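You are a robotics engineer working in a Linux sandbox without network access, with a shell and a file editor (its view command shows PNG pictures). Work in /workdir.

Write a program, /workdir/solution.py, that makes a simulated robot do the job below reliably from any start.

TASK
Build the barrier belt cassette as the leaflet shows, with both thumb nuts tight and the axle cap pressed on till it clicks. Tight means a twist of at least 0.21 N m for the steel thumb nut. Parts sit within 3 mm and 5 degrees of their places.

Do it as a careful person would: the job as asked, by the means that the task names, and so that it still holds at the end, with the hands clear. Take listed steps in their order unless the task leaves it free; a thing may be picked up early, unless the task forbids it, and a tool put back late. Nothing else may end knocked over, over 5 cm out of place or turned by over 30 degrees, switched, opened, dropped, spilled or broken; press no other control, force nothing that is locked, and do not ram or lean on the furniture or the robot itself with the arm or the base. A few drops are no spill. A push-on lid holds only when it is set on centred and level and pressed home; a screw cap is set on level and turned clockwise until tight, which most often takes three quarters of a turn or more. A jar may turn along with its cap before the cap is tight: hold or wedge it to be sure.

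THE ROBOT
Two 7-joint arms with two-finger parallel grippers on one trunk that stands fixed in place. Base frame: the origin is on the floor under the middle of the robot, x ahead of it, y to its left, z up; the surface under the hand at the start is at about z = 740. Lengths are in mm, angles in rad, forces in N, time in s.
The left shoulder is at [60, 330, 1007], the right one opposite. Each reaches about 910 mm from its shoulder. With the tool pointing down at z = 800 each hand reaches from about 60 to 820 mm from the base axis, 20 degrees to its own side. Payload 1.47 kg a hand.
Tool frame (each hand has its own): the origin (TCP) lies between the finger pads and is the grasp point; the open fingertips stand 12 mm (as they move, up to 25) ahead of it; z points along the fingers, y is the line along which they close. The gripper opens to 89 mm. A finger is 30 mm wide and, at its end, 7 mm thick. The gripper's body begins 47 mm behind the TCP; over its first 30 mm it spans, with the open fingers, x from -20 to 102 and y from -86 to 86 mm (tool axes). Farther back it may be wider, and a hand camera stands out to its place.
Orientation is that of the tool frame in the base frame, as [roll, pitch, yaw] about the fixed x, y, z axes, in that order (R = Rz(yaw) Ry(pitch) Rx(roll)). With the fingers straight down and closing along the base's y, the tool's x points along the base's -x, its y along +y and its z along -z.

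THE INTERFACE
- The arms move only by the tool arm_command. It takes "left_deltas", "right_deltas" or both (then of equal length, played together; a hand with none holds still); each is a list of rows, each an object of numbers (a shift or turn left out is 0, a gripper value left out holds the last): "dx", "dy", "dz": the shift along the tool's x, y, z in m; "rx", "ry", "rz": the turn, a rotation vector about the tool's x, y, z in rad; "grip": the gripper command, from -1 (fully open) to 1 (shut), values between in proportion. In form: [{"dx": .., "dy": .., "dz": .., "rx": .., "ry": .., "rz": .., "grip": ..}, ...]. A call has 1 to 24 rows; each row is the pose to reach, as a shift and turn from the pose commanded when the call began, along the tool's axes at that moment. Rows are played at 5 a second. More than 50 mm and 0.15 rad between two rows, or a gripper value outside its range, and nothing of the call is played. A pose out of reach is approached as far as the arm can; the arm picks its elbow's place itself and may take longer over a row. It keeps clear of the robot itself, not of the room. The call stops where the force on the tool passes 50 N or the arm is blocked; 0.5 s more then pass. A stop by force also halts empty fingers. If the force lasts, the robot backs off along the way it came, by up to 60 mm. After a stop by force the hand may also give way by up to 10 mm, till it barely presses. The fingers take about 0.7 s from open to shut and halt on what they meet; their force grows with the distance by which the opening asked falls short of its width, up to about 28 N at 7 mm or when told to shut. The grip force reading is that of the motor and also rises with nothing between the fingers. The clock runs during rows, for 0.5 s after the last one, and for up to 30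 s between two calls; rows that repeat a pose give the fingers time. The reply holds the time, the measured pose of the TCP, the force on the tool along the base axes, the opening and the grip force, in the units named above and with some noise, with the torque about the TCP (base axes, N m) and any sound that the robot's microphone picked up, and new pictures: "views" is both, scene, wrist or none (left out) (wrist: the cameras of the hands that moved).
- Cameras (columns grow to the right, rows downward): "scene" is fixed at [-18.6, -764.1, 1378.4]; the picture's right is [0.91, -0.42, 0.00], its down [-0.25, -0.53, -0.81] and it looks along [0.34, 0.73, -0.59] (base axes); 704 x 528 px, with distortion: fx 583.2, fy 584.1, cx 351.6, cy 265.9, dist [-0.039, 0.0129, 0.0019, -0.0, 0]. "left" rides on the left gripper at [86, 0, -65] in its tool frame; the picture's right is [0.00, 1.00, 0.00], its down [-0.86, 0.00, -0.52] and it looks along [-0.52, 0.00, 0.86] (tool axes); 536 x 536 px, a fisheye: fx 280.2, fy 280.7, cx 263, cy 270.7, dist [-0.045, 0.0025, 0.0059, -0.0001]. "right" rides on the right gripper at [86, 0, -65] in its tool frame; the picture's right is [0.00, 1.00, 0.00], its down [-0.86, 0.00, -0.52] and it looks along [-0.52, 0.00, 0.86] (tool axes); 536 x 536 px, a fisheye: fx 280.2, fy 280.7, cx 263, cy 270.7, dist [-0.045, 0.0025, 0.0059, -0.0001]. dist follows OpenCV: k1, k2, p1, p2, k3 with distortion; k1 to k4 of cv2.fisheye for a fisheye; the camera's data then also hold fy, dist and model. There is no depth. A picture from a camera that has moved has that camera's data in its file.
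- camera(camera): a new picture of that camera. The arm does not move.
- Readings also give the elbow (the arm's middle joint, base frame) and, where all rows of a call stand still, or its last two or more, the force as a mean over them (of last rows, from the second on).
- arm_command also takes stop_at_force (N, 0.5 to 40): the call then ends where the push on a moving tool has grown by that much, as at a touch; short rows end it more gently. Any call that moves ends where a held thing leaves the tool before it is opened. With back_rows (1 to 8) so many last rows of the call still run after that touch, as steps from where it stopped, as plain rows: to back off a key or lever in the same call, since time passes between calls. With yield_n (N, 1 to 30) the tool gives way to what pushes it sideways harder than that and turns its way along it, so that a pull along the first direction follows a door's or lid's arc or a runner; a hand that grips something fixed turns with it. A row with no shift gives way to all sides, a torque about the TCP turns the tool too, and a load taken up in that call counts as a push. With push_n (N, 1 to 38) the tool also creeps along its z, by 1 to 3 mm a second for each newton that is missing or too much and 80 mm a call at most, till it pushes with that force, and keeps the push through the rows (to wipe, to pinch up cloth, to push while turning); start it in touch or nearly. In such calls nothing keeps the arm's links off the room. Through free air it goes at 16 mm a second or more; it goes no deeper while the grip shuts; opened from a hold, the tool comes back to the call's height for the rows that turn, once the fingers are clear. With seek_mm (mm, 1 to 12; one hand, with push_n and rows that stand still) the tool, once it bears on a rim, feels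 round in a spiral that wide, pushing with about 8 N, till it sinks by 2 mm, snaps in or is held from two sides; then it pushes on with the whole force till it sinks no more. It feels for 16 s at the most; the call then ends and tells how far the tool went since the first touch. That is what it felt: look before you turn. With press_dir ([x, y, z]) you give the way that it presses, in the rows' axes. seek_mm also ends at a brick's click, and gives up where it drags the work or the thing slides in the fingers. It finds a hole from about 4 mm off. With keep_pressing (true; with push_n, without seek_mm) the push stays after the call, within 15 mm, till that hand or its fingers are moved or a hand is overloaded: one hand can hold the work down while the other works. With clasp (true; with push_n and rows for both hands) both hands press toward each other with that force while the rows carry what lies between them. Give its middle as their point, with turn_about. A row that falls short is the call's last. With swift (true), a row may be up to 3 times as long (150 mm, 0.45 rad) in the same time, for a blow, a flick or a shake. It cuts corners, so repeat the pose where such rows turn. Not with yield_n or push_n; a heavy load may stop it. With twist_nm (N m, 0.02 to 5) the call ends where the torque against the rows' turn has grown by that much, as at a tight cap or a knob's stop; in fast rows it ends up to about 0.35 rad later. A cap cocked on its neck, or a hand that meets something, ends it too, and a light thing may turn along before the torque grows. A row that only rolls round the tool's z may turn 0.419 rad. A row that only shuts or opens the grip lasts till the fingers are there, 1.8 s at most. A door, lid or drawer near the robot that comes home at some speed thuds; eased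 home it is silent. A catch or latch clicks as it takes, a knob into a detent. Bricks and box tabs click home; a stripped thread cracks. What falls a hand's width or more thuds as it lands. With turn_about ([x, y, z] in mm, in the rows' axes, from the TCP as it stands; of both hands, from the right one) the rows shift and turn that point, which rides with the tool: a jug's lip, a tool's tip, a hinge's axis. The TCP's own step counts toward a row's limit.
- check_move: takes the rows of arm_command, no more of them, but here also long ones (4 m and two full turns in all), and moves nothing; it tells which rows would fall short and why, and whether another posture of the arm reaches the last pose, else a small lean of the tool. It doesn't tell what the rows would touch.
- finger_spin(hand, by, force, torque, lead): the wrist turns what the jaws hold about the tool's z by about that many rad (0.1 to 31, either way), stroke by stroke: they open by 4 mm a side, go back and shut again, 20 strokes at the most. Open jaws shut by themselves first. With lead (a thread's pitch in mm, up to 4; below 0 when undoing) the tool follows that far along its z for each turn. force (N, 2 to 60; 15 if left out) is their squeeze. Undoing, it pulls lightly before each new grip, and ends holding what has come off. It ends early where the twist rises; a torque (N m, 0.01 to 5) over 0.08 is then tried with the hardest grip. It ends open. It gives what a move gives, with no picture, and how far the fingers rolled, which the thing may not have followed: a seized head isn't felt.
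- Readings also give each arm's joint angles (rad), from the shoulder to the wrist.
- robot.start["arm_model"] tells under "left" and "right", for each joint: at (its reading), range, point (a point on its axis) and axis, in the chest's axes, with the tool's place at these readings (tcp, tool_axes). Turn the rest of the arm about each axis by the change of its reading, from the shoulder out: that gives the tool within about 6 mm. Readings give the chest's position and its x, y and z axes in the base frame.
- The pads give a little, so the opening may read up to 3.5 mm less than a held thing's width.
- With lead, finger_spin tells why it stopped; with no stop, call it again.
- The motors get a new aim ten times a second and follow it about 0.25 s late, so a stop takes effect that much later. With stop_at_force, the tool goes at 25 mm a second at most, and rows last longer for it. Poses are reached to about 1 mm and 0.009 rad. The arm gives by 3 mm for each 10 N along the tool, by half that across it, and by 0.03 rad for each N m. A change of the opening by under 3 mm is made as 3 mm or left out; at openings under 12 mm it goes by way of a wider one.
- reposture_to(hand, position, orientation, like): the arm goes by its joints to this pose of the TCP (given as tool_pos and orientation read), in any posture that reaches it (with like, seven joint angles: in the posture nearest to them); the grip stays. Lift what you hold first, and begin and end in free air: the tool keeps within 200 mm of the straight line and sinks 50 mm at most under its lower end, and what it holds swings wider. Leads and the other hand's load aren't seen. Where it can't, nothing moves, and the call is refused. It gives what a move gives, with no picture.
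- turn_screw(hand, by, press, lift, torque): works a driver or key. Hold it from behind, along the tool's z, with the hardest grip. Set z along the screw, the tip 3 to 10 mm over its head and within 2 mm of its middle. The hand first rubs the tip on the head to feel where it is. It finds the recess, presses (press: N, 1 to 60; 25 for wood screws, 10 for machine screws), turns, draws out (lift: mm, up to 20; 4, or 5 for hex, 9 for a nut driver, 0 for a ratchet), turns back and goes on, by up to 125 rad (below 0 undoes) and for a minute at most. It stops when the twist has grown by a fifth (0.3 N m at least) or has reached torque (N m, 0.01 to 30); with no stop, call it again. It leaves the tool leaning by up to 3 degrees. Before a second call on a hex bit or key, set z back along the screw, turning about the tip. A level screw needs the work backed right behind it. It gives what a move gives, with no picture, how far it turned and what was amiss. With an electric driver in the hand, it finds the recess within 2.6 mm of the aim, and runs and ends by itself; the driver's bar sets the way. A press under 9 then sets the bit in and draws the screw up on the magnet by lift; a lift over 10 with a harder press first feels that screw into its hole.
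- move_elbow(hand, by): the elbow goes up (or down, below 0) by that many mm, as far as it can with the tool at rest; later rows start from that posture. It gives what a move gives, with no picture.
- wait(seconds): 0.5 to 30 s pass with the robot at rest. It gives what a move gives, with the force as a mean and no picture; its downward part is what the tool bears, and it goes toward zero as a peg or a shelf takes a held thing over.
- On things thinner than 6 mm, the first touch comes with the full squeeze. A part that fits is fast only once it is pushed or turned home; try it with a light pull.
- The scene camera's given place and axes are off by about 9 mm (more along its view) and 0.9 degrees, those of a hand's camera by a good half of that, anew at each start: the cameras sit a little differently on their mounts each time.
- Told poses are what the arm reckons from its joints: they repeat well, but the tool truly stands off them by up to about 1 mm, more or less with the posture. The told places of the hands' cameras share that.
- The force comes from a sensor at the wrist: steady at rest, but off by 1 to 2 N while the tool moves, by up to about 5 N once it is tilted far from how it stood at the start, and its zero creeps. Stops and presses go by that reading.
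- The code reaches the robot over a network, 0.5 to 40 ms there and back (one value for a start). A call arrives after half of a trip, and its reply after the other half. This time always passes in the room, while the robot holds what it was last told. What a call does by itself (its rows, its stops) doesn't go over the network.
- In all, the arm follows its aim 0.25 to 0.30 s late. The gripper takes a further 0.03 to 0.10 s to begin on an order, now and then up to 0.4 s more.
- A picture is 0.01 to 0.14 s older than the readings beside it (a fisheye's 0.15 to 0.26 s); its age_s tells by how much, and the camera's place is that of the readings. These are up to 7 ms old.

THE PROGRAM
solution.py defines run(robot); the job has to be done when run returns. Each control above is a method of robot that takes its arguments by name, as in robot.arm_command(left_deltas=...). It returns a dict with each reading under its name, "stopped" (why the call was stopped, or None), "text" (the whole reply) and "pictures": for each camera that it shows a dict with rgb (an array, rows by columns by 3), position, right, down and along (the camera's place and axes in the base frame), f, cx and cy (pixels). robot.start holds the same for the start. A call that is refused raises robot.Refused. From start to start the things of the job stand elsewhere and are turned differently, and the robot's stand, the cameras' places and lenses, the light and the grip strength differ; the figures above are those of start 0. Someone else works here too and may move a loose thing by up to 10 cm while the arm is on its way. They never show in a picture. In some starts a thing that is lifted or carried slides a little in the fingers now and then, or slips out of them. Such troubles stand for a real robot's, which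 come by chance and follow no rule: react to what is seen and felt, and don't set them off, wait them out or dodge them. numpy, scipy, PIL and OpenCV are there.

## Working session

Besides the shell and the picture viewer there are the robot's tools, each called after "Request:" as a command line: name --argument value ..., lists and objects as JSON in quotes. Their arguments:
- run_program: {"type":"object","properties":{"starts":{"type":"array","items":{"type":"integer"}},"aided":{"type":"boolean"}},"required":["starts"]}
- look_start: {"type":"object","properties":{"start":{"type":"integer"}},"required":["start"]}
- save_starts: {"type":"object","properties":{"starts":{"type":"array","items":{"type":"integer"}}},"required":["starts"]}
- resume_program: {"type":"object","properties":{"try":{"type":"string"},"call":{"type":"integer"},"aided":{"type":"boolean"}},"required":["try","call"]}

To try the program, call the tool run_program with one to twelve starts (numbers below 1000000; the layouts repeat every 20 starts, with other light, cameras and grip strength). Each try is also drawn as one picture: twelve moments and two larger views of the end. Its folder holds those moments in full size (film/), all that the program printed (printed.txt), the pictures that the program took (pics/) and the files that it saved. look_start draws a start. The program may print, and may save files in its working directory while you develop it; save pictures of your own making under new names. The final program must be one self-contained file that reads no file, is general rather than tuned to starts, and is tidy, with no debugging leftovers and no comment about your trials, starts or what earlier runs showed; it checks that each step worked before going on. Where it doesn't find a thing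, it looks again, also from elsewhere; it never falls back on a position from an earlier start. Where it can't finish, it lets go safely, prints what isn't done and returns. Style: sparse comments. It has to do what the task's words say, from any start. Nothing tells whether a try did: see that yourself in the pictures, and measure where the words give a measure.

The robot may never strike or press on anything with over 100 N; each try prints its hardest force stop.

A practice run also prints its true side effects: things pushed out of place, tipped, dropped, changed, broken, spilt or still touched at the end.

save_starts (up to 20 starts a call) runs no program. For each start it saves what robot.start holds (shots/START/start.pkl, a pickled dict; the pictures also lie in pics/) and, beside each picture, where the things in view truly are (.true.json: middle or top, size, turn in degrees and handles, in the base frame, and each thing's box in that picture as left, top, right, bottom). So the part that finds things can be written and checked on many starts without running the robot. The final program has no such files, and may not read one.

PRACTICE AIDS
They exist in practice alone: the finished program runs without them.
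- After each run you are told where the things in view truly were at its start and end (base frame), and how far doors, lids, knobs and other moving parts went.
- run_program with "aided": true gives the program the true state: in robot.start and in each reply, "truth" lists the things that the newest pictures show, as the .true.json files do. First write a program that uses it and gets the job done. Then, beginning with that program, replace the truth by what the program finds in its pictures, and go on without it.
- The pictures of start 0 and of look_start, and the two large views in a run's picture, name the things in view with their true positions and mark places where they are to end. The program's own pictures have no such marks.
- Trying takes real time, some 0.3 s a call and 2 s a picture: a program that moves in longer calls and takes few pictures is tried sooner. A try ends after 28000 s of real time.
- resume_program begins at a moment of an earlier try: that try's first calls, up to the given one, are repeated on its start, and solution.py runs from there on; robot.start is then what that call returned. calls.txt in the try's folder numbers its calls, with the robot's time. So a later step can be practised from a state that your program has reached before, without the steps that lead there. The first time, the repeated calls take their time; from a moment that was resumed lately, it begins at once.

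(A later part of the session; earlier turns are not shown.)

```bash
cd /workdir && wc -l src/*.py && cat build.py && cat src/e_job.py
```

```text
   96 src/a_core.py
  244 src/b_shapes.py
  219 src/b_vision.py
  169 src/c_arm.py
  257 src/d_bench.py
  265 src/d_search.py
  116 src/dev.py
   34 src/dev_gather.py
  616 src/e_job.py
 2016 total
import sys,base64,zlib,pickle,glob
# build.py UNTIL DROPS [run:done ...]   DROPS: 0 or count@first-last
src=''.join(open(f'src/{n}.py').read() for n in ('a_core','b_shapes','b_vision','c_arm','d_bench','d_search','e_job'))
states={}
for a in sys.argv[3:]:
    run,done=a.split(':');raw=open(f'runs/{run}/state{int(done):02d}.pkl','rb').read();s=pickle.loads(raw)
    t=[l.split()[3] for l in open(f'runs/{run}/trace.txt') if l.startswith(f"{s['calls']} ")] or [l.split()[3] for l in open(f'runs/{run}/trace.txt') if l.startswith(f"{s['calls']-1} ")]
    print(run,'resume at call',s['calls'],t);states[float(t[0][1:])]=base64.b64encode(zlib.compress(raw)).decode()
open('solution.py','w').write(src+open('src/dev.py').read()+f'\nUNTIL={sys.argv[1]}\nDROPS={sys.argv[2]!r}\nSTATES={states!r}\n')
compile(open('solution.py').read(),'s','exec')


# The job

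TRAVEL, HIGH = 165.0, 260.0
OPEN, LET_GO = 10.0, 6.0
SURVEY = {'right': [(380, -470), (560, -400), (560, -150), (380, -150)], 'left': [(380, 300), (560, 300), (470, 100)]}
FEEL = [(0, 0)] + [tuple(point[:2]) for radius in (0.9, 1.8) for point in ring(radius, 0, 4)]
TAPS = [[(0, 0), (0, 0), (0.6, 0), (-0.6, 0)], [(0, 0), (0, 0.6), (0, -0.6), (1.2, 0), (-1.2, 0)], FEEL[:5]]
MEETING = shift(420, 0, HIGH - 40)


class Stuck(Exception):
    """The job can't go on."""


def turns_of(pose, kind):
    count = KINDS[kind].turns
    return [pose @ spin(z=turn * TURN / count) for turn in range(count)]


def leeway(room):
    """A rating of the hand's room."""
    return np.interp(room, (-5, -3, 0, 1, 5), (-1000, -200, -60, -20, 0))


@dataclass
class Move:
    """One part on its way. Seat is in the base's frame, held is the part's pose in the tool's,
    rest is how it is to be set down (None to hand it over), and push is its shift if it is only pushed."""
    arm: Arm
    thing: Thing
    hold: Hold
    step: Step = None
    seat: np.ndarray = None
    rest: np.ndarray = field(default_factory=shift)
    held: np.ndarray = None
    push: np.ndarray = None

    @property
    def tool(self):
        return self.thing.pose @ self.hold.tool

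    @property
    def holding(self):
        return self.held is not None and abs(self.arm.gap - self.hold.width) < 2.5


class Job:
    def __init__(self, robot):
        readings = dict(robot.start)
        self.arms = [Arm(robot, side, readings) for side in ('right', 'left')]
        self.bench, self.busy, self.misses = Bench(), None, []

    def use(self, arm):
        if self.busy not in (None, arm):
            self.busy.rise(HIGH)
            self.busy.park()
        self.busy = arm

    # Looking round

    def scan(self, arm):
        self.use(arm)
        views = []
        for x, y in SURVEY[arm.side]:
            arm.swing(camera_over(x, y, -arm.sign * TURN / 4, 375))
            views.append(arm.look())
        return views

    def orbit(self, arm, centre, radius, height):
        """Views of a place from all round."""
        poses = [camera_over(*centre[:2, 3], arm.bearing(centre) + deg(roll), height - lower) @ shift(x=radius)
                 for roll, lower in ((60, 0), (140, 35), (220, 0), (300, 35))[::arm.sign]]
        arm.swing(poses[0])
        views = []
        for pose in poses:
            if arm.go(pose) or not views:
                views.append(arm.look())
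        return views

    def vantage(self, arm, pose):
        """The place nearest to a pose over which an arm can turn its hand freely."""
        tall = self.bench.clutter[self.bench.clutter[:, 2] > 170, :2]
        for share in np.linspace(0, 1, 16):
            spot = shift(*pose[:2, 3] * (1 - share) + share * np.array([420, 150 * arm.sign]))
            if not arm.strain(spot @ DOWN) and 270 < arm.reach(spot @ DOWN) < 590 and np.hypot(*(tall - spot[:2, 3]).T).min() > 145:
                break
        return spot

    def survey(self):
        bench, views, close = self.bench, [], []
        for arm in self.arms:
            arm.park()
        for arm in self.arms:
            wide = self.scan(arm)
            if bench.base is None:
                finds = [candidates(view, bench.built, shift(440, -50), 250, np.arange(72) * TURN / 72, 3, 1)[0]
                         for view in wide]
                bench.base = max(finds, key=lambda find: find[1])[0]
            around = self.orbit(arm, bench.base, 20, 300)
            bench.base, support = calibrate(around, wide, bench.built, bench.base)
            log('calibrated', arm.side, six_of(arm.mount) * (1, 1, 1, 100, 100, 100), bench.base, support)  #DEV
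            if support < 0.5:
                raise Stuck('the base was not found')
            views, close = views + wide, close + around
        bench.register(views)
        bench.map_clutter(views + close)
        for arm in self.arms:
            arm.wall = np.percentile(arm.sign * CELLS[bench.table & (CELLS[..., 0] < 400), 1], 99)
            while arm.aside < 530 and np.hypot(*(bench.clutter[:, :2] - (400, (arm.aside + 25) * arm.sign)).T).min() > 90:
                arm.aside += 25

    def look_round(self, place):
        """Views of a place from all round, by the arm that gets nearest."""
        arm = min(self.arms, key=lambda arm: apart(self.vantage(arm, place), place) - 30 * (arm is self.busy))
        self.use(arm)
        arm.rise(HIGH)
        arm.set_gap(FULL_GAP)
        centre = self.vantage(arm, place)
        views = self.orbit(arm, centre, 115, 325)
        nearest = min(views, key=lambda view: apart(view.eye, self.bench.base))
        if apart(nearest.eye, self.bench.base) < 130:
            self.bench.follow_base(nearest)
        return views, centre

    def find(self, kind, place, views, centre):
        """Searches for a missing part from where it was last, and on over the whole table."""
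        bench, best = self.bench, Thing(kind, place)
        spots = CELLS[bench.table & (CELLS[..., 0] < 700)]
        while True:
            thing = search(views, kind, centre, 230, bench.known(), bench.table)
            if thing.merit > 0.3 and apart(thing.pose, centre) > 70:
                thing = search(self.look_round(thing.pose)[0], kind, thing.pose, 80, bench.known(), bench.table, [thing.pose])
            log('  found', kind, carry(thing.pose, middle_of(thing.shape)), 'up', thing.pose[:3, 2], thing.merit, np.round(getattr(thing, 'info', 0), 2))  #DEV
            best = max(best, thing, key=lambda thing: thing.merit)
            spots = spots[np.minimum(np.hypot(*(spots - centre[:2, 3]).T), np.hypot(*(spots - place[:2, 3]).T) + 50) > 190]
            if best.merit > 0.62 or not len(spots):
                break
            nearest = spots[np.hypot(*(spots - best.pose[:2, 3]).T).argmin()]
            place = shift(*spots[np.hypot(*(spots - nearest).T) < 200].mean(0))
            views, centre = self.look_round(place)
        if best.merit < 0.42:
            raise Stuck(f'the {kind} is nowhere on the table')
        bench.things.append(best)
        return best

    # Planning

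    def drawback(self, arm, tool):
        """What speaks against a tool pose, grips that have missed there included."""
        return arm.awkwardness(tool) + sum(10 + 60 * (other is arm and np.abs(tool - miss)[:3, :3].max() < 0.4)
                                           for other, miss in self.misses if apart(tool, miss) < 25)

    def best_turn(self, arm, poses, hold, play, others):
        """Of poses in which a part looks the same, the one that suits the hand best, and its rating."""
        def rating(pose):
            tool = pose @ hold.tool
            return self.bench.room(tool, (hold.width, hold.width + play), others) - self.drawback(arm, tool)
        return max(((rating(pose), pose) for pose in poses), key=lambda pair: pair[0])

    def next_steps(self):
        """The two pads go in either order."""
        return [step for step in self.bench.todo if step.hold] or self.bench.todo[:1]

    def plan(self):
        """The best choice of arm, part and hold for the next step."""
        bench, plans = self.bench, []
        for arm, step in product(self.arms, self.next_steps()):
            seats = turns_of(bench.base @ step.seat, step.kind)[:1 if step.hold else None]
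            for hold in [step.hold] if step.hold else KINDS[step.kind].holds:
                at_seat, seat = self.best_turn(arm, seats, hold, LET_GO, [] if step.hold else [(bench.built, bench.base)])
                for thing in bench.stock(step.kind):
                    near = [(shape, pose) for shape, pose in bench.known(thing) if apart(pose, thing.pose) < 220]
                    at_part, pose = self.best_turn(arm, turns_of(thing.pose, step.kind), hold, OPEN, near)
                    rating = 2 * at_seat + at_part + 5 * (arm is self.busy) - 0.3 * max(0, -arm.sign * pose[1, 3] - 20)
                    plans.append((rating, pose, Move(arm, thing, hold, step, inverse(bench.base) @ seat)))
        rating, pose, move = max(plans, key=lambda plan: plan[0])
        move.thing.pose = pose
        return move

    def cramped(self, move):
        """Whether the usual hold has no room, is out of reach, or has missed twice."""
        room = clearance(move.tool, move.hold.width + OPEN, self.bench.obstacles(move.thing))
        log('  room', room)  #DEV
        missed = sum(apart(move.tool, miss) < 25 for _, miss in self.misses)
        return room < 1 or move.arm.span(move.tool) > LONGEST - 10 or missed > 1

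    def handiest(self, tool):
        return min(self.arms, key=lambda arm: self.drawback(arm, tool) - 3 * (arm is self.busy))

    def plan_rescue(self, thing):
        """The best way to take or push a part that lies wrong or has no room."""
        others, own = self.bench.obstacles(thing), carry(thing.pose, WHOLE_SHAPES[thing.kind].skin(4))
        others = others[np.hypot(*(others[:, :2] - thing.pose[:2, 3]).T) < 350]
        best, bar = None, -300
        for rating, tool, width, rest in regrips(thing):
            arm = self.handiest(tool)
            rating -= self.drawback(arm, tool)
            if rating <= bar or clearance(tool, width + PLAY, own) < 0.5:
                continue
            rating += leeway(min(clearance(tool, gap, others) for gap in (width, width + PLAY)))
            move = Move(arm, thing, Hold(inverse(thing.pose) @ tool, width), rest=rest)
            if rating > bar and thing.kind == 'panel' and rest is not None:
                rating += min(0, self.plan_set_down(move, inverse(move.hold.tool))[0])
            if rating > bar:
                best, bar = move, rating
        for rating, tool, push in sorted(shoves(thing, self.bench), key=lambda shove: -shove[0]) if bar < 20 else []:
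            arm = self.handiest(tool)
            rating -= self.drawback(arm, tool)
            if rating > bar and rating + leeway(clearance(tool, 0, others)) > bar:
                rating += leeway(min(clearance(shift(*share * push) @ tool, 0, others) for share in np.linspace(0, 1, 8)))
                if rating > bar:
                    best, bar = Move(arm, thing, Hold(inverse(thing.pose) @ tool, 0), push=push), rating
        if best is None:
            raise Stuck(f'the {thing.kind} lies where the hand cannot get at it')
        log('  rescue', best.arm.side, bar, best.tool, 'tilt', np.degrees(np.arctan2(best.tool[2, 0], -best.tool[2, 2])), 'width', best.hold.width, 'rest', best.rest if best.rest is None else best.rest[2, :3], 'push', best.push, 'room', clearance(best.tool, best.hold.width + PLAY * (best.push is None), others))  #DEV
        return best

    def plan_set_down(self, move, held):
        """The rating and pose of the best place for a part: a free spot, or for an upright panel a slot of the stand."""
        bench, arm, thing = self.bench, move.arm, move.thing
        stands = move.rest[2, 2] > 0.99 or move.rest[2, 2] < -0.99 and thing.kind not in ONE_WAY_UP
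        rest = move.rest
        places = [(0, slot) for slot in bench.free_slots(thing) if thing.kind == 'panel' and stands]
        if places:
            rest = np.eye(4) if rest[2, 2] > 0 else flipped(thing.shape, np.eye(4))
        else:
            spots, room = bench.free_spots(thing)
            ratings = np.minimum(room, 80) / 2 - 40 - np.abs(np.hypot(*(spots - arm.shoulder).T) - 430) / 10
            ratings -= np.hypot(*(spots - arm.pose[:2, 3]).T) / 30 + np.maximum(0, -arm.sign * spots[:, 1]) / 10
            for _ in range(14):
                spot = spots[ratings.argmax()]
                places += [(ratings.max(), flat(*spot, yaw)) for yaw in np.arange(12) * TURN / 12]
                ratings[np.hypot(*(spots - spot).T) < 50] -= 100
        others, later = bench.obstacles(thing), [] if stands else regrips(Thing(thing.kind, rest))[:48:8]
        best = -np.inf, None
        for rating, place in places:
            tool = place @ rest @ inverse(held)
            rating -= arm.awkwardness(tool)
            if rating > best[0]:
                rating += leeway(clearance(tool, move.hold.width + PLAY, others) / 3)
            if rating > best[0] and later:
                rating += max(regrip.rating - later[0].rating - min(arm.awkwardness(place @ regrip.tool) for arm in self.arms)
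                              + leeway(clearance(place @ regrip.tool, regrip.width + PLAY, others) / 3) for regrip in later)
            best = max(best, (rating, place @ rest), key=lambda pair: pair[0])
        return best

    # Picking up and setting down

    def close_on(self, move, tool):
        """Shuts the fingers on a part and lifts it."""
        arm = move.arm
        arm.set_gap(0)
        move.held = nudge(six_of(inverse(arm.pose) @ tool) * (1, 0, 1, 0, 1, 0)) @ inverse(move.hold.tool)
        log('  gripped', arm.gap, arm.read('contact_force'))  #DEV
        if not move.step and arm.gap > 0.6 * move.hold.width:
            move.hold = move.hold._replace(width=arm.gap)
        if not move.holding:
            raise Failed('the grip missed')
        foot = lowest(move.thing.shape, move.thing.pose)
        if move.step:
            lifted = arm.go(raised(arm.aim, 30), step=10) and arm.go(raised(tool, TRAVEL - foot))
        else:
            lifted = arm.go(raised(arm.aim, TRAVEL - foot), step=5, stop_at_force=15)
        if not (lifted and move.holding):
            raise Failed('it did not come up')

    def pick(self, move):
        arm, hold, thing = move.arm, move.hold, move.thing
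        self.use(arm)
        arm.rise(TRAVEL + 45)
        arm.swing(at_height(move.tool, TRAVEL + 45))
        arm.set_gap(hold.width + OPEN)
        reach_in = thing.shape.height - hold.tool[2, 3] + tip_reach(hold.width)
        if not self.bench.follow(thing, arm.look()):
            raise Failed('it is no longer there')
        if not arm.go(raised(move.tool, reach_in + 14), step=10, stop_at_force=6):
< truncated lines 300-333 >
... way, arm.read('contact_force'))  #DEV
        arm.look()  #DEV
        arm.go(shift(*-4 * move.push / np.linalg.norm(move.push)) @ arm.aim)
        arm.go(at_height(arm.aim, TRAVEL), step=5, stop_at_force=8)
        self.misses.append((arm, move.tool))
        return shift(*way) @ move.thing.pose

    def hand_over(self, move):
        """Turns a panel that is held by its edges upright, and passes it to the other hand for the usual hold."""
        giver, taker = sorted(self.arms, key=lambda arm: arm is not move.arm)
        hold, edge = KINDS['panel'].holds[0], move.held
        if edge[0, 2] > 0:
            edge = flipped(move.thing.shape, edge)
        poses = turns_of(MEETING, 'panel')
        pose = min(poses, key=lambda pose: giver.sign * (pose @ inverse(edge))[1, 2])
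        if not (self.come_over(giver, pose @ inverse(edge)) and giver.go(pose @ inverse(edge)) and move.holding):
            raise Failed('it did not get to the other hand')
        pose = min(turns_of(giver.pose @ edge, 'panel'), key=lambda pose: taker.awkwardness(pose @ hold.tool))
        above = raised(pose @ hold.tool, 60)
        taken = taker.swing(shift(y=100 * taker.sign) @ above) and taker.go(above, gap=24)
        taker.look()  #DEV
        if taken and taker.go(pose @ hold.tool, step=5, stop_at_force=5):
            taker.set_gap(0)
        log('  handed', giver.pose, giver.gap, taker.pose, taker.gap, taker.force, giver.read('joint angles'))  #DEV
        if abs(taker.gap - hold.width) > 2.5:
            taker.set_gap(24)
            taker.go(above, shift(y=100 * taker.sign) @ above)
            taker.park()
            raise Failed('the other hand did not take it')
        giver.set_gap(FULL_GAP)
        away = shift(y=70 * giver.sign) @ giver.aim
        giver.go(away, shift(y=120 * giver.sign) @ upright(away, HIGH))
        giver.park()
        move.arm, move.hold, move.held, move.step = taker, hold, inverse(hold.tool), self.bench.todo[0]
        seat = self.best_turn(taker, turns_of(self.bench.base @ move.step.seat, 'panel'), hold, LET_GO, [])[1]
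        self.busy, move.seat = taker, inverse(self.bench.base) @ seat
        if not taker.go(at_height(taker.aim, TRAVEL + hold.tool[2, 3])):
            raise Failed('it did not come down')

    def take_up(self, move):
        self.reach_for(move, move.hold.width + PLAY)
        if np.ptp(move.thing.cloud[:, 2]) < 6 and not move.arm.go(raised(move.tool, -5), step=1.2, stop_at_force=3):
            # The fingertips move ahead as they shut, and are to end just on the table.
            move.arm.go(raised(move.arm.aim, 2))
        self.close_on(move, move.tool)
        if move.rest is None:
            self.hand_over(move)

    def set_down(self, move):
        """Stands a held part on the table or in the stand, and returns where."""
        arm, bench = move.arm, self.bench
        rating, pose = self.plan_set_down(move, move.held)
        log('  set down', rating, pose, pose @ inverse(move.held))  #DEV
        if not (self.come_over(arm, pose @ inverse(move.held)) and move.holding):
            raise Failed('it did not get to a free place')
        arm.look()  #DEV
        if lowest(move.thing.shape, pose) > 1:
            if pose[2, 2] < 0:
                pose, move.held = flipped(move.thing.shape, pose), flipped(move.thing.shape, move.held)
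            move.held = bench.follow_held(arm.look(), 'panel', move.held)
            move.seat = inverse(bench.base) @ pose
            self.feed_on(move, STAND_TOP)
        else:
            tool = pose @ inverse(move.held)
            tool = raised(tool, max(0, -carry(tool, hand_corners(move.hold.width))[:, 2].min()))
            if arm.go(raised(tool, 14), step=10, stop_at_force=5):
                arm.go(raised(tool, -3), step=1.5, stop_at_force=3)
            log('  touched', arm.pose[2, 3] - tool[2, 3], arm.force)  #DEV
        if not move.holding:
            raise Failed('it slipped')
        arm.look()  #DEV
        self.let_go(move, PLAY)
        return pose

    def let_go(self, move, play=LET_GO):
        arm = move.arm
        move.held = None
        arm.set_gap(min(FULL_GAP, max(arm.gap, move.hold.width + play)))
        if not arm.go(at_height(arm.aim, max(AXLE_TOP + 45, arm.aim[2, 3] + 40)), step=5, stop_at_force=8):
            raise Failed('the hand caught on something')

    # Fitting

    def over_seat(self, move, height, x=0.0, y=0.0):
        """The tool's pose with the part's foot at a height over its seat, and off it along the tool's x and y."""
        tool = self.bench.base @ at_height(move.seat, height) @ inverse(move.held)
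        return shift(*upright(tool, 0)[:3, :2] @ (x, y)) @ tool

    def level(self, move):
        """The height of the held part's foot."""
        return (inverse(self.bench.base) @ move.arm.pose @ move.held)[2, 3]

    def take_aim(self, move):
        """Looks straight down on the cassette, with the part held beside it."""
        arm, bench, kind = move.arm, self.bench, move.step.kind
        goal = self.over_seat(move, TRAVEL)
        spot = goal.copy()
        spot[:2, 3] = (flat(*bench.base[:2, 3], yaw_of(goal)) @ shift(x=95 if kind == 'lid' else 80))[:2, 3]
        if not arm.go(arm.rolled(spot, arm.roll(goal))) or not move.holding:
            raise Failed('it did not get to the cassette')
        view = arm.look()
        move.held = bench.follow_held(view, kind, move.held)
        if not bench.follow_base(view, [(SHAPES[kind], view.hand @ move.held)]):
            raise Failed('the base is out of sight')

    def descend(self, move, height, aside=0.0):
        arm = move.arm
        if not (arm.go(self.over_seat(move, TRAVEL, aside), self.over_seat(move, AXLE_TOP + 12, aside))
                and arm.go(self.over_seat(move, height, aside), step=5, stop_at_force=5)):
            raise Failed('the way down is blocked')

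    def tap_in(self, move, taps):
        """Taps a pad down till it finds its pocket, lightly so that it doesn't turn in the fingers."""
        arm, rim, gap = move.arm, move.step.entry, move.arm.gap
        self.descend(move, rim + 15, aside=-3)
        free = arm.torque
        if not arm.go(self.over_seat(move, rim + 9, -1.5), self.over_seat(move, rim + 4), step=3, stop_at_force=6):
            raise Failed('the way down is blocked')
        for x, y in taps:
            arm.go(self.over_seat(move, rim + 8, x, y), self.over_seat(move, rim + 4, x, y))
            if arm.gap < gap - 0.15:
                raise Failed('it has moved in the fingers')
            arm.resync()
            view = arm.look()
            self.bench.follow_seat(view, move.seat, [(SHAPES['pad'], view.hand @ move.held)])
            hover, rubbing = arm.force, (arm.torque - free)[1]
            if abs(rubbing) > 0.12:
                # Lean the palm away from the rod that it rubs on.
                move.held = move.held @ spin(*move.hold.tool[:3, 1] * deg(-0.4) * np.sign(rubbing))
            rows = [self.over_seat(move, rim + 1.2, x, y)]
            for depth in (1.2, 2.4, 3.6):
                arm.play(rows + [self.over_seat(move, rim - depth, x, y)] * 2)
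                rows = []
                if not move.holding:
                    raise Failed('it slipped')
                if hover[2] - arm.force[2] > 2:
                    break
            log('  tap', x, y, depth, self.level(move), rubbing, 'F', arm.force - hover)  #DEV
            if self.level(move) < rim - 1.3:
                return
        raise Failed('it does not go in')

    def feed_on(self, move, entry):
        """Sets a part on its rod or into its slot, feeling round if it sticks, and lets it down."""
        arm, kind = move.arm, move.thing.kind
        shallow = kind in ('nut', 'cap')
        self.descend(move, entry + 10)
        for x, y in FEEL:
            arm.go(self.over_seat(move, max(entry, min(self.level(move), entry + 7)) + 3, x, y))
            free = arm.go(self.over_seat(move, entry - (4 if shallow else 7), x, y), step=1.5, stop_at_force=7)
            log('  enter', x, y, free, self.level(move), arm.force, arm.read('torque'))  #DEV
            if not move.holding:
                raise Failed('it slipped')
            if self.level(move) < entry - (0.8 if shallow else 3.5):
                break
        else:
            raise Failed('it does not go in')
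        # The palm must stay above the axle, so the lowest rings slide the rest of the way, as does a part that binds.
        bottom = max(move.seat[2, 3] - 2, AXLE_TOP + 5 - 47 - move.hold.tool[2, 3] if kind in ('bush', 'drum') else 0)
        if free and not shallow and arm.go(self.over_seat(move, min(bottom + 8, entry - 7), x, y), step=5, stop_at_force=8):
            arm.go(self.over_seat(move, bottom, x, y), step=1.5, stop_at_force=6)
        log('  lowered', self.level(move), bottom, arm.force)  #DEV
        if kind == 'lid' and self.level(move) > STUD_TOP - 3:
            raise Failed('it rests on the studs')

    def lift_out(self, move):
        if move.holding and lowest(move.thing.shape, move.arm.pose @ move.held) < TRAVEL - 5:
            move.arm.go(raised(move.arm.aim, TRAVEL - self.level(move)), step=5, stop_at_force=15)

    def insert(self, move):
        for taps in TAPS:
            try:
                self.take_aim(move)
                return self.tap_in(move, taps) if move.step.kind == 'pad' else self.feed_on(move, move.step.entry)
            except Failed as trouble:
                log('  trouble', trouble, move.arm.pose, move.arm.gap, move.arm.force)  #DEV
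                if taps is TAPS[-1] or not move.holding:
                    raise
                self.lift_out(move)

    def tighten(self, move):
        arm = move.arm
        for _ in range(6):
            reply = arm.call('finger_spin', hand=arm.side, by=31, force=15, torque=0.27, lead=1.25)
            arm.resync()
            log('  spun', inverse(self.bench.base) @ arm.pose @ move.held, arm.gap)  #DEV
            if 'torque asked' in reply['text']:
                return
        raise Failed('it does not get tight')

    def press(self, move):
        """Presses the cap with shut fingers till it clicks."""
        arm, top = move.arm, self.bench.base @ move.seat
        move.held = None
        arm.set_gap(move.hold.width + LET_GO)
        hover = upright(top @ move.hold.tool, top[2, 3] + move.thing.shape.height + tip_reach(0) + 14)
        for _ in range(3):
            arm.go(hover)
            arm.set_gap(0)
            arm.go(raised(hover, -16), step=2, stop_at_force=4)
            log('  touch', arm.pose)  #DEV
            arm.play([arm.aim] * 14, push_n=38)
            heard = arm.readings['text']
            log('  pressed', arm.pose, arm.read('contact_force'))  #DEV
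            arm.go(raised(arm.aim, 50))
            arm.resync()
            log('  off', arm.pose, arm.read('contact_force'))  #DEV
            if 'snap' in heard or 'click' in heard:
                return
        raise Failed('it does not click')

    def fit_part(self, move):
        self.insert(move)
        if move.step.kind == 'nut':
            self.tighten(move)
        if move.step.kind == 'cap':
            self.press(move)
        self.let_go(move)
        view = move.arm.look()
        self.bench.follow_base(view, [(move.thing.shape, self.bench.base @ move.step.seat)])
        if not self.bench.seated(move.step, view):
            raise Failed('it is not in its place')

    # Putting things right

    def back_off(self, move):
        """Frees the hand after a failure. Returns about where the part is now."""
        arm, place = move.arm, move.thing.pose if move.held is None else move.arm.pose
        if move.held is None:
            self.misses.append((arm, move.tool))
        elif move.thing.kind == 'pad' and arm.gap > 10:
            move.hold = move.hold._replace(width=arm.gap)
        try:
            if move.holding and move.step:
                self.lift_out(move)
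                move.rest = shift()
                return self.set_down(move)
            if move.holding and move.rest is None and arm.pose[2, 3] > TRAVEL:
                move.rest = shift(*-move.thing.pose[:2, 3]) @ move.thing.pose
                return self.set_down(move)
            if move.holding:
                arm.go(at_height(arm.aim, 10), step=5, stop_at_force=4)
            self.let_go(move, PLAY)
        except Failed as trouble:
            log('  back off', trouble, arm.pose, arm.gap)  #DEV
            move.held, place = None, arm.pose
            arm.set_gap(min(FULL_GAP, move.hold.width + PLAY))
            arm.go(at_height(arm.aim, HIGH), step=5, stop_at_force=20)
        return place

    def next_move(self, kind, place):
        """What to do next for a kind of part; nothing if the missing one has fallen into its seat."""
        bench = self.bench
        if bench.lacks(kind):
            views, centre = self.look_round(place)
            for step in self.next_steps() if kind not in ('nut', 'cap') else []:
                if sum(apart(view.eye, bench.base) < 200 and bench.seated(step, view) for view in views) > 1:
                    return bench.tick_off(step)
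            thing = self.find(kind, place, views, centre)
            if not thing.ready:
                return self.plan_rescue(thing)
        move = self.plan()
        return self.plan_rescue(move.thing) if self.cramped(move) else move

    def do_next(self):
        bench, self.misses = self.bench, []
        kind = bench.todo[0].kind
        place = next((thing.pose for thing in bench.stock(kind)), bench.base)
        for _ in range(12):
            move = self.next_move(kind, place)
            if move is None:
                return
            log(len(STEPS) - len(bench.todo), kind, move.step and move.step.seat[:2, 3], move.arm.side, move.thing.pose, move.arm.readings['time_s'])  #DEV
            try:
                if move.push is not None:
                    place = self.shove(move)
                    continue
                (self.pick if move.step else self.take_up)(move)
                if move.step:
                    self.fit_part(move)
                    return bench.tick_off(move.step)
                place = self.set_down(move)
            except Failed as trouble:
                log('  TROUBLE', trouble, move.arm.pose, move.arm.gap, move.arm.read('contact_force'))  #DEV
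                move.arm.look()  #DEV
                place = self.back_off(move)
            finally:
                bench.forget(move.thing)
        raise Stuck(f'the {kind} does not go into its place')

    def clear_away(self):
        for arm in sorted(self.arms, key=lambda arm: arm is not self.busy):
            arm.rise(HIGH)
            arm.park()


def run(robot):
    job = Job(robot)
    try:
        job.survey()
        while job.bench.todo:
            job.do_next()
    except (Failed, Stuck) as trouble:
        print(f'Stopped: {trouble}. Not fitted: {", ".join(step.kind for step in job.bench.todo)}.')
    job.clear_away()
```

```bash
cd /workdir && cat src/d_search.py && cat src/dev.py
```

```text
# Finding a part that may lie anywhere and anyhow

VOXEL = 3.0
ONE_WAY_UP = ('nut', 'cap', 'lid')


def middle_of(shape):
    return np.array([0, 0, shape.height / 2])


def core_of(shape):
    """Points a little inside a shape, counted from its middle."""
    points = shape.cloud - middle_of(shape)
    points = points[np.random.default_rng(0).choice(len(points), 60)]
    return points * (1 - 2 / np.maximum(np.abs(points).max(0), 3))


def flipped(shape, pose):
    return pose @ shift(z=shape.height) @ DOWN


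def levelled(shape, pose):
    """The pose of a round part, turned on its own axis till its y is level."""
    return pose @ spin(z=np.arctan2(pose[2, 1], pose[2, 0])) if shape.flanks else pose


def lowest(shape, pose):
    return carry(pose, shape.cloud)[:, 2].min()


def outline_mask(view, things):
    mask = np.zeros(view.image.shape[:2], np.uint8)
    for solids, pose in things:
        for solid in solids:
            pixels = view.project(carry(pose, Shape([solid], []).cloud))
            cv2.fillConvexPoly(mask, cv2.convexHull(pixels.round().astype(np.int32)), 1)
    return cv2.dilate(mask, np.ones((5, 5))) > 0


def evidence(view, colour, size, others):
    """How strongly each pixel speaks for a stray thing of a colour and size."""
    match = view.colours[colour].astype(np.float32)
    wide = cv2.morphologyEx(np.uint8(match > 0.5), cv2.MORPH_OPEN, np.ones((int(1.4 * size),) * 2))
    alike = [(shape.solids, pose) for shape, pose in others if any(name == colour for name, _ in shape.spots)]
    match[outline_mask(view, alike) | (cv2.dilate(wide, np.ones((7, 7))) > 0)] *= 0.5
    match = np.maximum(match, 0.3 * outline_mask(view, [(shape.solids, pose) for shape, pose in others]))
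    match[outline_mask(view, [(gripper(view.gap)[5:-2], view.hand)])] = 0.5
    return cv2.GaussianBlur(match, (0, 0), 1)


def stands_out(view, shape, pose, colour):
    """The share of the pixels round a part that lack its colour."""
    mask = np.uint8(outline_mask(view, [(shape.solids, pose)]))
    return 1 - np.mean(view.colours[colour][cv2.dilate(mask, np.ones((11, 11))) > mask])


def guesses(views, kind, centre, reach, others, table):
    """Poses that put a part where all views show its colour."""
    shape, colour = WHOLE_SHAPES[kind], SHAPES[kind].spots[0][0]
    core, corner = core_of(shape), np.r_[centre[:2, 3] - reach, -2 * VOXEL]
    axes = [np.arange(0, span, VOXEL) for span in (2 * reach, 2 * reach, 170)]
    grid = np.stack(np.meshgrid(*axes, indexing='ij'), -1) + corner
    size = np.median(np.ptp(shape.cloud, axis=0))
    volume = np.mean([sample(evidence(view, colour, size, others), view.project(grid)) for view in views], 0) ** 2
    volume[cKDTree(CELLS[table]).query(grid[:, :, 0, :2])[0] > 15] = 0
    likely = np.nonzero(volume > 0.1)
    for other, pose in others:
        volume[likely] *= depth_in(other.solids, carry(inverse(pose), grid[likely])) < 2

    def score(places, turns):
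        points = places[:, None] + core @ turns.as_matrix().transpose(0, 2, 1)
        inside = ndimage.map_coordinates(volume, ((points - corner) / VOXEL).T, order=1)
        return inside.mean(0) - 0.001 * points[:, :, 2].min(1)

    random, count = np.random.default_rng(0), 1500
    weight = volume.ravel().astype(float) ** 3 + 1e-12
    places = grid.reshape(-1, 3)[random.choice(len(weight), count, p=weight / weight.sum())]
    turns = (Rotation.from_rotvec(np.outer(random.uniform(0, TURN, count), (0, 0, 1)))
             * Rotation.create_group('O')[random.integers(0, 24, count)])
    best = score(places, turns)
    for scale in np.geomspace(1, 0.1, 80):
        tried = places + random.normal(0, 8 * scale, (count, 3))
        turned = Rotation.from_rotvec(random.normal(0, scale * np.array([0.15, 0.15, 0.4]), (count, 3))) * turns
        scores = score(tried, turned)
        better = scores > best + 0.002
        places[better], best[better] = tried[better], scores[better]
        turns = Rotation.from_quat(np.where(better[:, None], turned.as_quat(), turns.as_quat()))
    chosen = []
    for index in np.argsort(-best):
        if len(chosen) < 48 and np.sum(np.linalg.norm(places[chosen] - places[index], axis=1) < 30) < 12:
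            chosen.append(index)
    return [nudge(np.r_[places[index], turns[int(index)].as_rotvec()]) @ shift(*-middle_of(shape)) for index in chosen]


def settle(views, kind, pose, others, widths=(6, 4, 2.5, 1.5, 1.5), square=False):
    """Fits a part in all six ways to several views; or square, as it would rest on a level top."""
    shape, colour = WHOLE_SHAPES[kind], SHAPES[kind].spots[0][0]
    middle, core = shift(*carry(pose, middle_of(shape))), core_of(shape) + middle_of(shape)
    others = [(other, at) for other, at in others if apart(at, pose) < 200]
    hiding = [(other, at) for other, at in others if other.rims]
    views = [view for view in views if view.shows(carry(pose, core), hiding).mean() > 0.5]
    if len(views) < 2:
        return Thing(kind, pose)
    if square:
        pose = levelled(shape, pose)
        axis = np.abs(pose[2, :3]).argmax()
        pose = middle @ righting(pose[:3, axis] * np.sign(pose[2, axis])) @ inverse(middle) @ pose

    def place(values):
        return middle @ nudge(values) @ inverse(middle) @ pose

    lean = 1e-4 if square else 0.15
    values, support = fit([Sighting(view, shape, place, hiding) for view in views], (4, 4, 4, lean, lean, 0.15), widths)
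    pose, low = place(values), lowest(shape, place(values))
    match = np.mean([sample(view.colours[colour], view.project(carry(pose, core))).mean() for view in views])
    pose = raised(pose, (0 if low < 6 else PLATE if low < 16 else low) - low)
    skin = carry(pose, shape.cloud)
    rests = -8 < low and (low < 6 or any(depth_in(other.solids, carry(inverse(at), skin)).max() > -4 for other, at in others))
    free = np.all([depth_in(other.solids, carry(inverse(at), carry(pose, core))) < 1.5 for other, at in hiding], 0).mean()
    alone = np.mean([stands_out(view, shape, pose, colour) for view in views])
    merit = support.sum() / (len(views) + 0.5) * min(1, 0.3 + match) * free ** 2 * (0.65 + 0.5 * alone)
    thing = Thing(kind, pose, merit * (1 if rests else 0.5) + 0.05 * square)
    thing.info = support.mean(), match, rests, free, len(views), square, low, alone  #DEV
    return thing


def standing(views, kind, centre, reach, others, levels):
    """Poses in which views show a part upright, each with the number of views that agree."""
    seen = [thing for view, level in product(views, levels) for thing in sight(view, kind, at_height(centre, level), reach, others, 3)
            if thing.merit > 0.5 and all(apart(thing.pose, pose) > 12 for shape, pose in others if shape is thing.shape)]
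    return [(sum(other.merit > 0.8 and np.linalg.norm((other.pose - thing.pose)[:3, 3]) < 3.5 for other in seen), thing.pose)
            for thing in sorted(seen, key=lambda thing: -thing.merit)]


def search(views, kind, centre, reach, others, table, hints=()):
    """The likeliest place of a part that is none of the other things."""
    shape = WHOLE_SHAPES[kind]
    upright = standing(views, kind, centre, reach, others, (0, PLATE, STUD_TOP)[:2 + (kind == 'lid')])
    agreed = [pose for count, pose in upright if count > 1][:1]
    if agreed and shape.height > 40:
        return Thing(kind, agreed[0], 1)
    starts = agreed or [*hints, *(pose for _, pose in upright[:8]), *guesses(views, kind, centre, reach, others, table)]
    finds = sorted((settle(views, kind, pose, others) for pose in starts), key=lambda thing: -thing.merit)[:3]
    middle, turns = shift(*middle_of(shape)), [np.eye(4), DOWN, spin(y=np.pi / 2), spin(x=np.pi / 2)]
    finds = [settle(views, kind, levelled(shape, thing.pose) @ middle @ turn @ inverse(middle), others, (3, 2, 1.5, 1.5), square)
             for thing, turn, square in product(finds, turns, (False, True))]
    best = max(finds, key=lambda thing: thing.merit)
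    if best.pose[2, 2] < 0 and kind not in ONE_WAY_UP:
        best.pose = flipped(shape, best.pose)
    return best


# Taking a stray part up and standing it right

Regrip = namedtuple('Regrip', 'rating tool width rest')
PLAY = 8.0


def contacts(points, tips):
    """For each place of the fingertip: the length of the patch of points that its pad covers, their share, their middle."""
    points = points[::len(points) // 120 + 1]
    offsets = points[None] - tips[:, None]
    covered = (np.abs(offsets[..., 0]) < 13.5) & (np.abs(offsets[..., 2] + 13) < 12.8)
    weight = covered / np.maximum(covered.sum(1, keepdims=True), 1)
    middle = weight @ points
    return np.sqrt(12 * (weight @ points ** 2 - middle ** 2).sum(1).clip(0)), covered.mean(1), middle[:, ::2]


def headings(pose):
    """Level directions all round, starting from the most level axis of a pose."""
    x, y, _ = pose[:3, np.abs(pose[2, :3]).argmin()]
    return np.arctan2(y, x) + np.arange(24) * TURN / 24


def pinches(thing):
    """Tool poses with level fingers that grip a part, as (rating, tools, width) for each way of turning the hand."""
    shape = WHOLE_SHAPES[thing.kind]
    pose = levelled(shape, thing.pose)
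    skin = carry(pose, Shape(shape.solids[:1], []).skin(1.5))
    for yaw, tilt in product(headings(pose), deg(np.arange(-45, 61, 15))):
        axes = flat(0, 0, yaw) @ DOWN @ spin(y=tilt)
        points = skin @ axes[:3, :3]
        low, high = points.min(0), points.max(0)
        width = high[1] - low[1]
        if width > FULL_GAP - PLAY:
            continue
        tips = np.array(list(product(np.linspace(low[0] - 12, high[0] + 12, 21), [(low[1] + high[1]) / 2],
                                     np.linspace(low[2] + 2, high[2] + 10, 25))))
        (left, share, here), (right, _, there) = (contacts(points[np.abs(points[:, 1] - side[1]) < 0.8], tips)
                                                  for side in (low, high))
        patch, skew = np.minimum(left, right), np.linalg.norm(here - there, axis=1) / width
        tools = np.tile(axes, (len(tips), 1, 1))
        tools[:, :3, 3] = (tips - (0, 0, tip_reach(width))) @ axes[:3, :3].T
        over_table = tools[:, 2, 3] + min((hand_corners(gap) @ axes[2, :3]).min() for gap in (width, width + PLAY))
        good = (patch > 4) & (skew < 0.33) & (over_table > 0.2)
        rating = 2 * np.minimum(patch, 14) + 12 * share + 2 * np.minimum(over_table, 2) - 30 * skew - 9 * abs(tilt)
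        if good.any():
            yield rating[good], tools[good], width


def choice(ratings):
    """The places of the best rating and of a few lesser ones."""
    ranks = np.argsort(-ratings)[:np.sum(ratings > -500)]
    return ranks[np.unique(np.geomspace(1, len(ranks), 10).astype(int)) - 1] if len(ranks) else []


def regrips(thing):
    """Ways to take a part, the best first: to hand it over, to set it upright, or to get a step nearer to that."""
    shape, found = WHOLE_SHAPES[thing.kind], []
    points, axis = thing.cloud, thing.pose[:3, 2]
    for rating, tools, width in pinches(thing):
        axes = tools[0, :3, :3]
        if thing.kind == 'panel' and width > 50 and abs(axis @ axes[:, 2]) < 0.3:
            off = np.abs((tools[:, :3, 3] + tip_reach(width) * axes[:, 2] - points.mean(0)) @ axis)
            total = rating + 80 - off / 2
            found += [Regrip(total[index], tools[index], width, None) for index in choice(total)]
        ups = [(axis, 60, shape.height < 20), (np.array([0, 0, 1.0]), 0, True)]
        if thing.kind not in ONE_WAY_UP:
            ups.append((-axis, 60, shape.height < 20))
        elif axis[2] < -0.5:
            ups += [(side * np.cross(axis, axes[:, 1]), 40, True) for side in (-1, 1)]
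        for up, gain, may_fall in ups:
            up = up / np.linalg.norm(up)
            x, y, z = up @ axes
            tilt = np.arctan2(x, -z)
            if abs(y) > 0.35 or not deg(-48) < tilt < deg(77):
                continue
            spare = tools[:, :3, 3] @ up + (hand_corners(width) @ (x, y, z)).min() - (points @ up).min() - 1
            total = rating + gain - 7 * tilt ** 2 - 30 * abs(y) + np.interp(spare, (-8, 0, 60), (-16, 0, 6))
            total[spare < -8 * may_fall] = -1000
            rest = righting(up) @ shift(*-carry(thing.pose, middle_of(shape))) @ thing.pose
            rest = raised(rest, -lowest(shape, rest))
            found += [Regrip(total[index], tools[index], width, rest) for index in choice(total)]
    return sorted(found, key=lambda regrip: -regrip.rating)


def shoves(thing, bench):
    """Ways to push a part into the open with shut fingers, as (rating, the tool's first pose, its shift)."""
    shape = WHOLE_SHAPES[thing.kind]
    points = carry(thing.pose, shape.skin(5))
    middle, foot = carry(thing.pose, middle_of(shape)), points[:, 2].min()
    near = [(other.solids, inverse(pose)) for other, pose in bench.known(thing) if apart(pose, thing.pose) < 280]
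    beyond = cKDTree(np.vstack([bench.clutter[:, :2], CELLS[~bench.table]]))

    def room(moved):
        return np.min([beyond.query(moved[:, :2])[0]] + [-depth_in(solids, carry(into, moved)) for solids, into in near], 0)

    for yaw in headings(levelled(shape, thing.pose)):
        lane = flat(*middle[:2], yaw, foot + 1.5)
        rooms = np.array([room(points + length * lane[:3, 0]) for length in range(0, 101, 10)])
        free = np.cumsum(rooms.min(1) < min(rooms[0].min(), 0) - 2) == 0
        gains = np.where(free, np.minimum(np.median(rooms, 1), 40) - np.arange(11) / 4, -100)
        if gains.argmax() < 2:
            continue
        local = carry(inverse(lane), points)
        behind = local[np.abs(local[:, 1]) < 16, 0].min() - 4
        for quarter, tilt, aside in product(range(4), (0, -20, 20, -35, 35), (0, -6, 6, -12, 12)):
            tool = spin(z=quarter * TURN / 4) @ DOWN @ spin(y=deg(tilt)) @ shift(z=-tip_reach(0))
            tips = carry(tool, list(product((-15, 15), (-7, 7), [tip_reach(0)])))
            tool = lane @ shift(behind - tips[:, 0].max(), aside, -tips[:, 2].min()) @ tool
            if clearance(tool, 0, points) > 1 and clearance(shift(*9 * lane[:3, 0]) @ tool, 0, points) < -2:
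                rating = gains.max() / 2 - abs(aside) / 2 - abs(tilt) / 10 - 5 * (quarter % 2 == 0)
                yield rating, tool, (10 * gains.argmax() + 4) * lane[:3, 0]


import pickle, base64, zlib, traceback
np.set_printoptions(precision=2, suppress=True, linewidth=200)
CALLS = [0]


def log(*items):
    out = []
    for i in items:
        if isinstance(i, np.ndarray) and i.shape == (4, 4):
            out.append('(%.1f %.1f %.1f @%.1f)' % (*i[:3, 3], np.degrees(yaw_of(i))))
        elif isinstance(i, (float, np.floating)):
            out.append('%.2f' % i)
        else:
            out.append(str(i))
    with open('log.txt', 'a') as f:
        f.write('[%d] ' % CALLS[0] + ' '.join(out) + '\n')


_call, _view = Arm.call, View.__init__


def call(self, name, **arguments):
    CALLS[0] += 1
    reply = _call(self, name, **arguments)
    import re
    with open('texts.txt', 'a') as f:
        f.write(''.join(re.sub(r'-?[0-9.]+', '#', l)[:200] + '\n' for l in reply['text'].split('\n') if not l.startswith(('left_', 'right_', 'chest', 'time_s', 'head pan')) and name != 'camera'))
    if name == 'camera' and reply.get('truth'):
        with open('truth.txt', 'a') as f:
            f.write(repr((CALLS[0], reply['truth'])) + '\n')
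    if name != 'camera':
        text = ' '.join(l for l in reply['text'].split('\n') if not l.startswith(('left_', 'right_', 'chest', 'time_s', 'head pan', 'stops so far')) and 'joints allow' not in l and 'by as much as was asked; the comm' not in l)
        if text.strip(): log('    >', name, text[:300].replace('; the commanded pose is now the measured one', ''))
    for t in reply.get('truth') or []:
        if np.linalg.norm(np.subtract(t['centre'], self.read('tool_pos'))) < 80 and self.pose[2, 3] > 150 and t['foot_top_z'][0] > 860: log('    true', t['name'], t['centre'], t['foot_top_z'], 'yaw', t['yaw'], 'tilt', t['tilt'])
    with open('trace.txt', 'a') as f:
        f.write('%d %s %s t%.1f %s gap %.1f F %s T %s %s\n' % (CALLS[0], self.side, name, self.readings['time_s'], self.pose[:3, 3], self.gap, self.read('contact_force'), self.read('torque'), self.read('joint angles')))
    return reply


def view(self, picture, arm):
    with open('views.txt', 'a') as f:
        f.write(repr((CALLS[0], arm.side, arm.gap, arm.pose.tolist(), arm.mount.tolist())) + '\n')
    _view(self, picture, arm)


Arm.call, View.__init__ = call, view


def dump(job):
    b = job.bench
    state = dict(calls=CALLS[0], mounts=[(a.mount, a.aside, a.wall) for a in job.arms], busy=job.arms.index(job.busy), base=b.base,
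                 done=len(STEPS) - len(b.todo), left=[i for i, t in enumerate(STEPS) if any(t is u for u in b.todo)], things=[(t.kind, t.pose, t.merit) for t in b.things], clutter=b.clutter.astype(np.int16), table=b.table, stands=[([tuple(x) for x in sh.solids], p) for sh, p in b.stands])
    pickle.dump(state, open('state%02d.pkl' % state['done'], 'wb'))


def load(job, text):
    s, b = pickle.loads(zlib.decompress(base64.b64decode(text))), job.bench
    CALLS[0] = s['calls']
    for a, m in zip(job.arms, s['mounts']):
        a.mount, a.aside, a.wall = (*m, 450)[:3]
    job.busy, b.base, b.clutter = job.arms[s['busy']], s['base'], s['clutter'].astype(float)
    b.table, b.stands = s['table'], [(Shape([Solid(*x) for x in sh], []), p) for sh, p in s['stands']]
    b.things = [Thing(*t) for t in s['things']]
    b.todo = [STEPS[i] for i in s['left']]
    for i, step in enumerate(STEPS):
        if i not in s['left']:
            b.built += SHAPES[step.kind].moved(step.seat)


_aim, PLANNED = Job.take_aim, {}


def take_aim(self, move):
    done, arm = len(STEPS) - len(self.bench.todo), move.arm
    if done in PLANNED:
        goal = self.over_seat(move, TRAVEL)
        spot = goal.copy()
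        spot[:2, 3] = (flat(*self.bench.base[:2, 3], yaw_of(goal)) @ shift(x=80))[:2, 3]
        spot = arm.rolled(spot, arm.roll(goal))
        poses = arm.path(arm.aim, spot, 20) + arm.path(spot, goal, 40)
        arm.play(poses[:1 + int(PLANNED.pop(done) * len(poses))])
        log('  DROP', move.thing.kind, arm.pose, inverse(self.bench.base) @ arm.pose)
        arm.set_gap(move.hold.width + 5)
        arm.set_gap(0)
        raise Failed('dropped')
    _aim(self, move)


Job.take_aim = take_aim


def run(robot):
    job = Job(robot)
    if DROPS != '0':
        count, span = DROPS.split('@')
        rng = np.random.default_rng(int(np.sum(robot.start['pictures']['scene']['rgb'])) if robot.start.get('pictures') else 1)
        PLANNED.update({int(i): rng.uniform() for i in rng.choice(eval(span), int(count), replace=False)})
    try:
        if STATES and robot.start['time_s'] > 5:
            load(job, STATES[min(STATES, key=lambda t: abs(t - robot.start['time_s']))])
        else:
            job.survey()
        first = len(STEPS) - len(job.bench.todo)
        while True:
            dump(job)
            done = len(STEPS) - len(job.bench.todo)
            if not job.bench.todo or done >= (UNTIL if UNTIL > 0 else first - UNTIL):
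                break
            job.do_next()
        job.clear_away()
    except Exception:
        log(traceback.format_exc()[-700:])
        print('FAILED')
```

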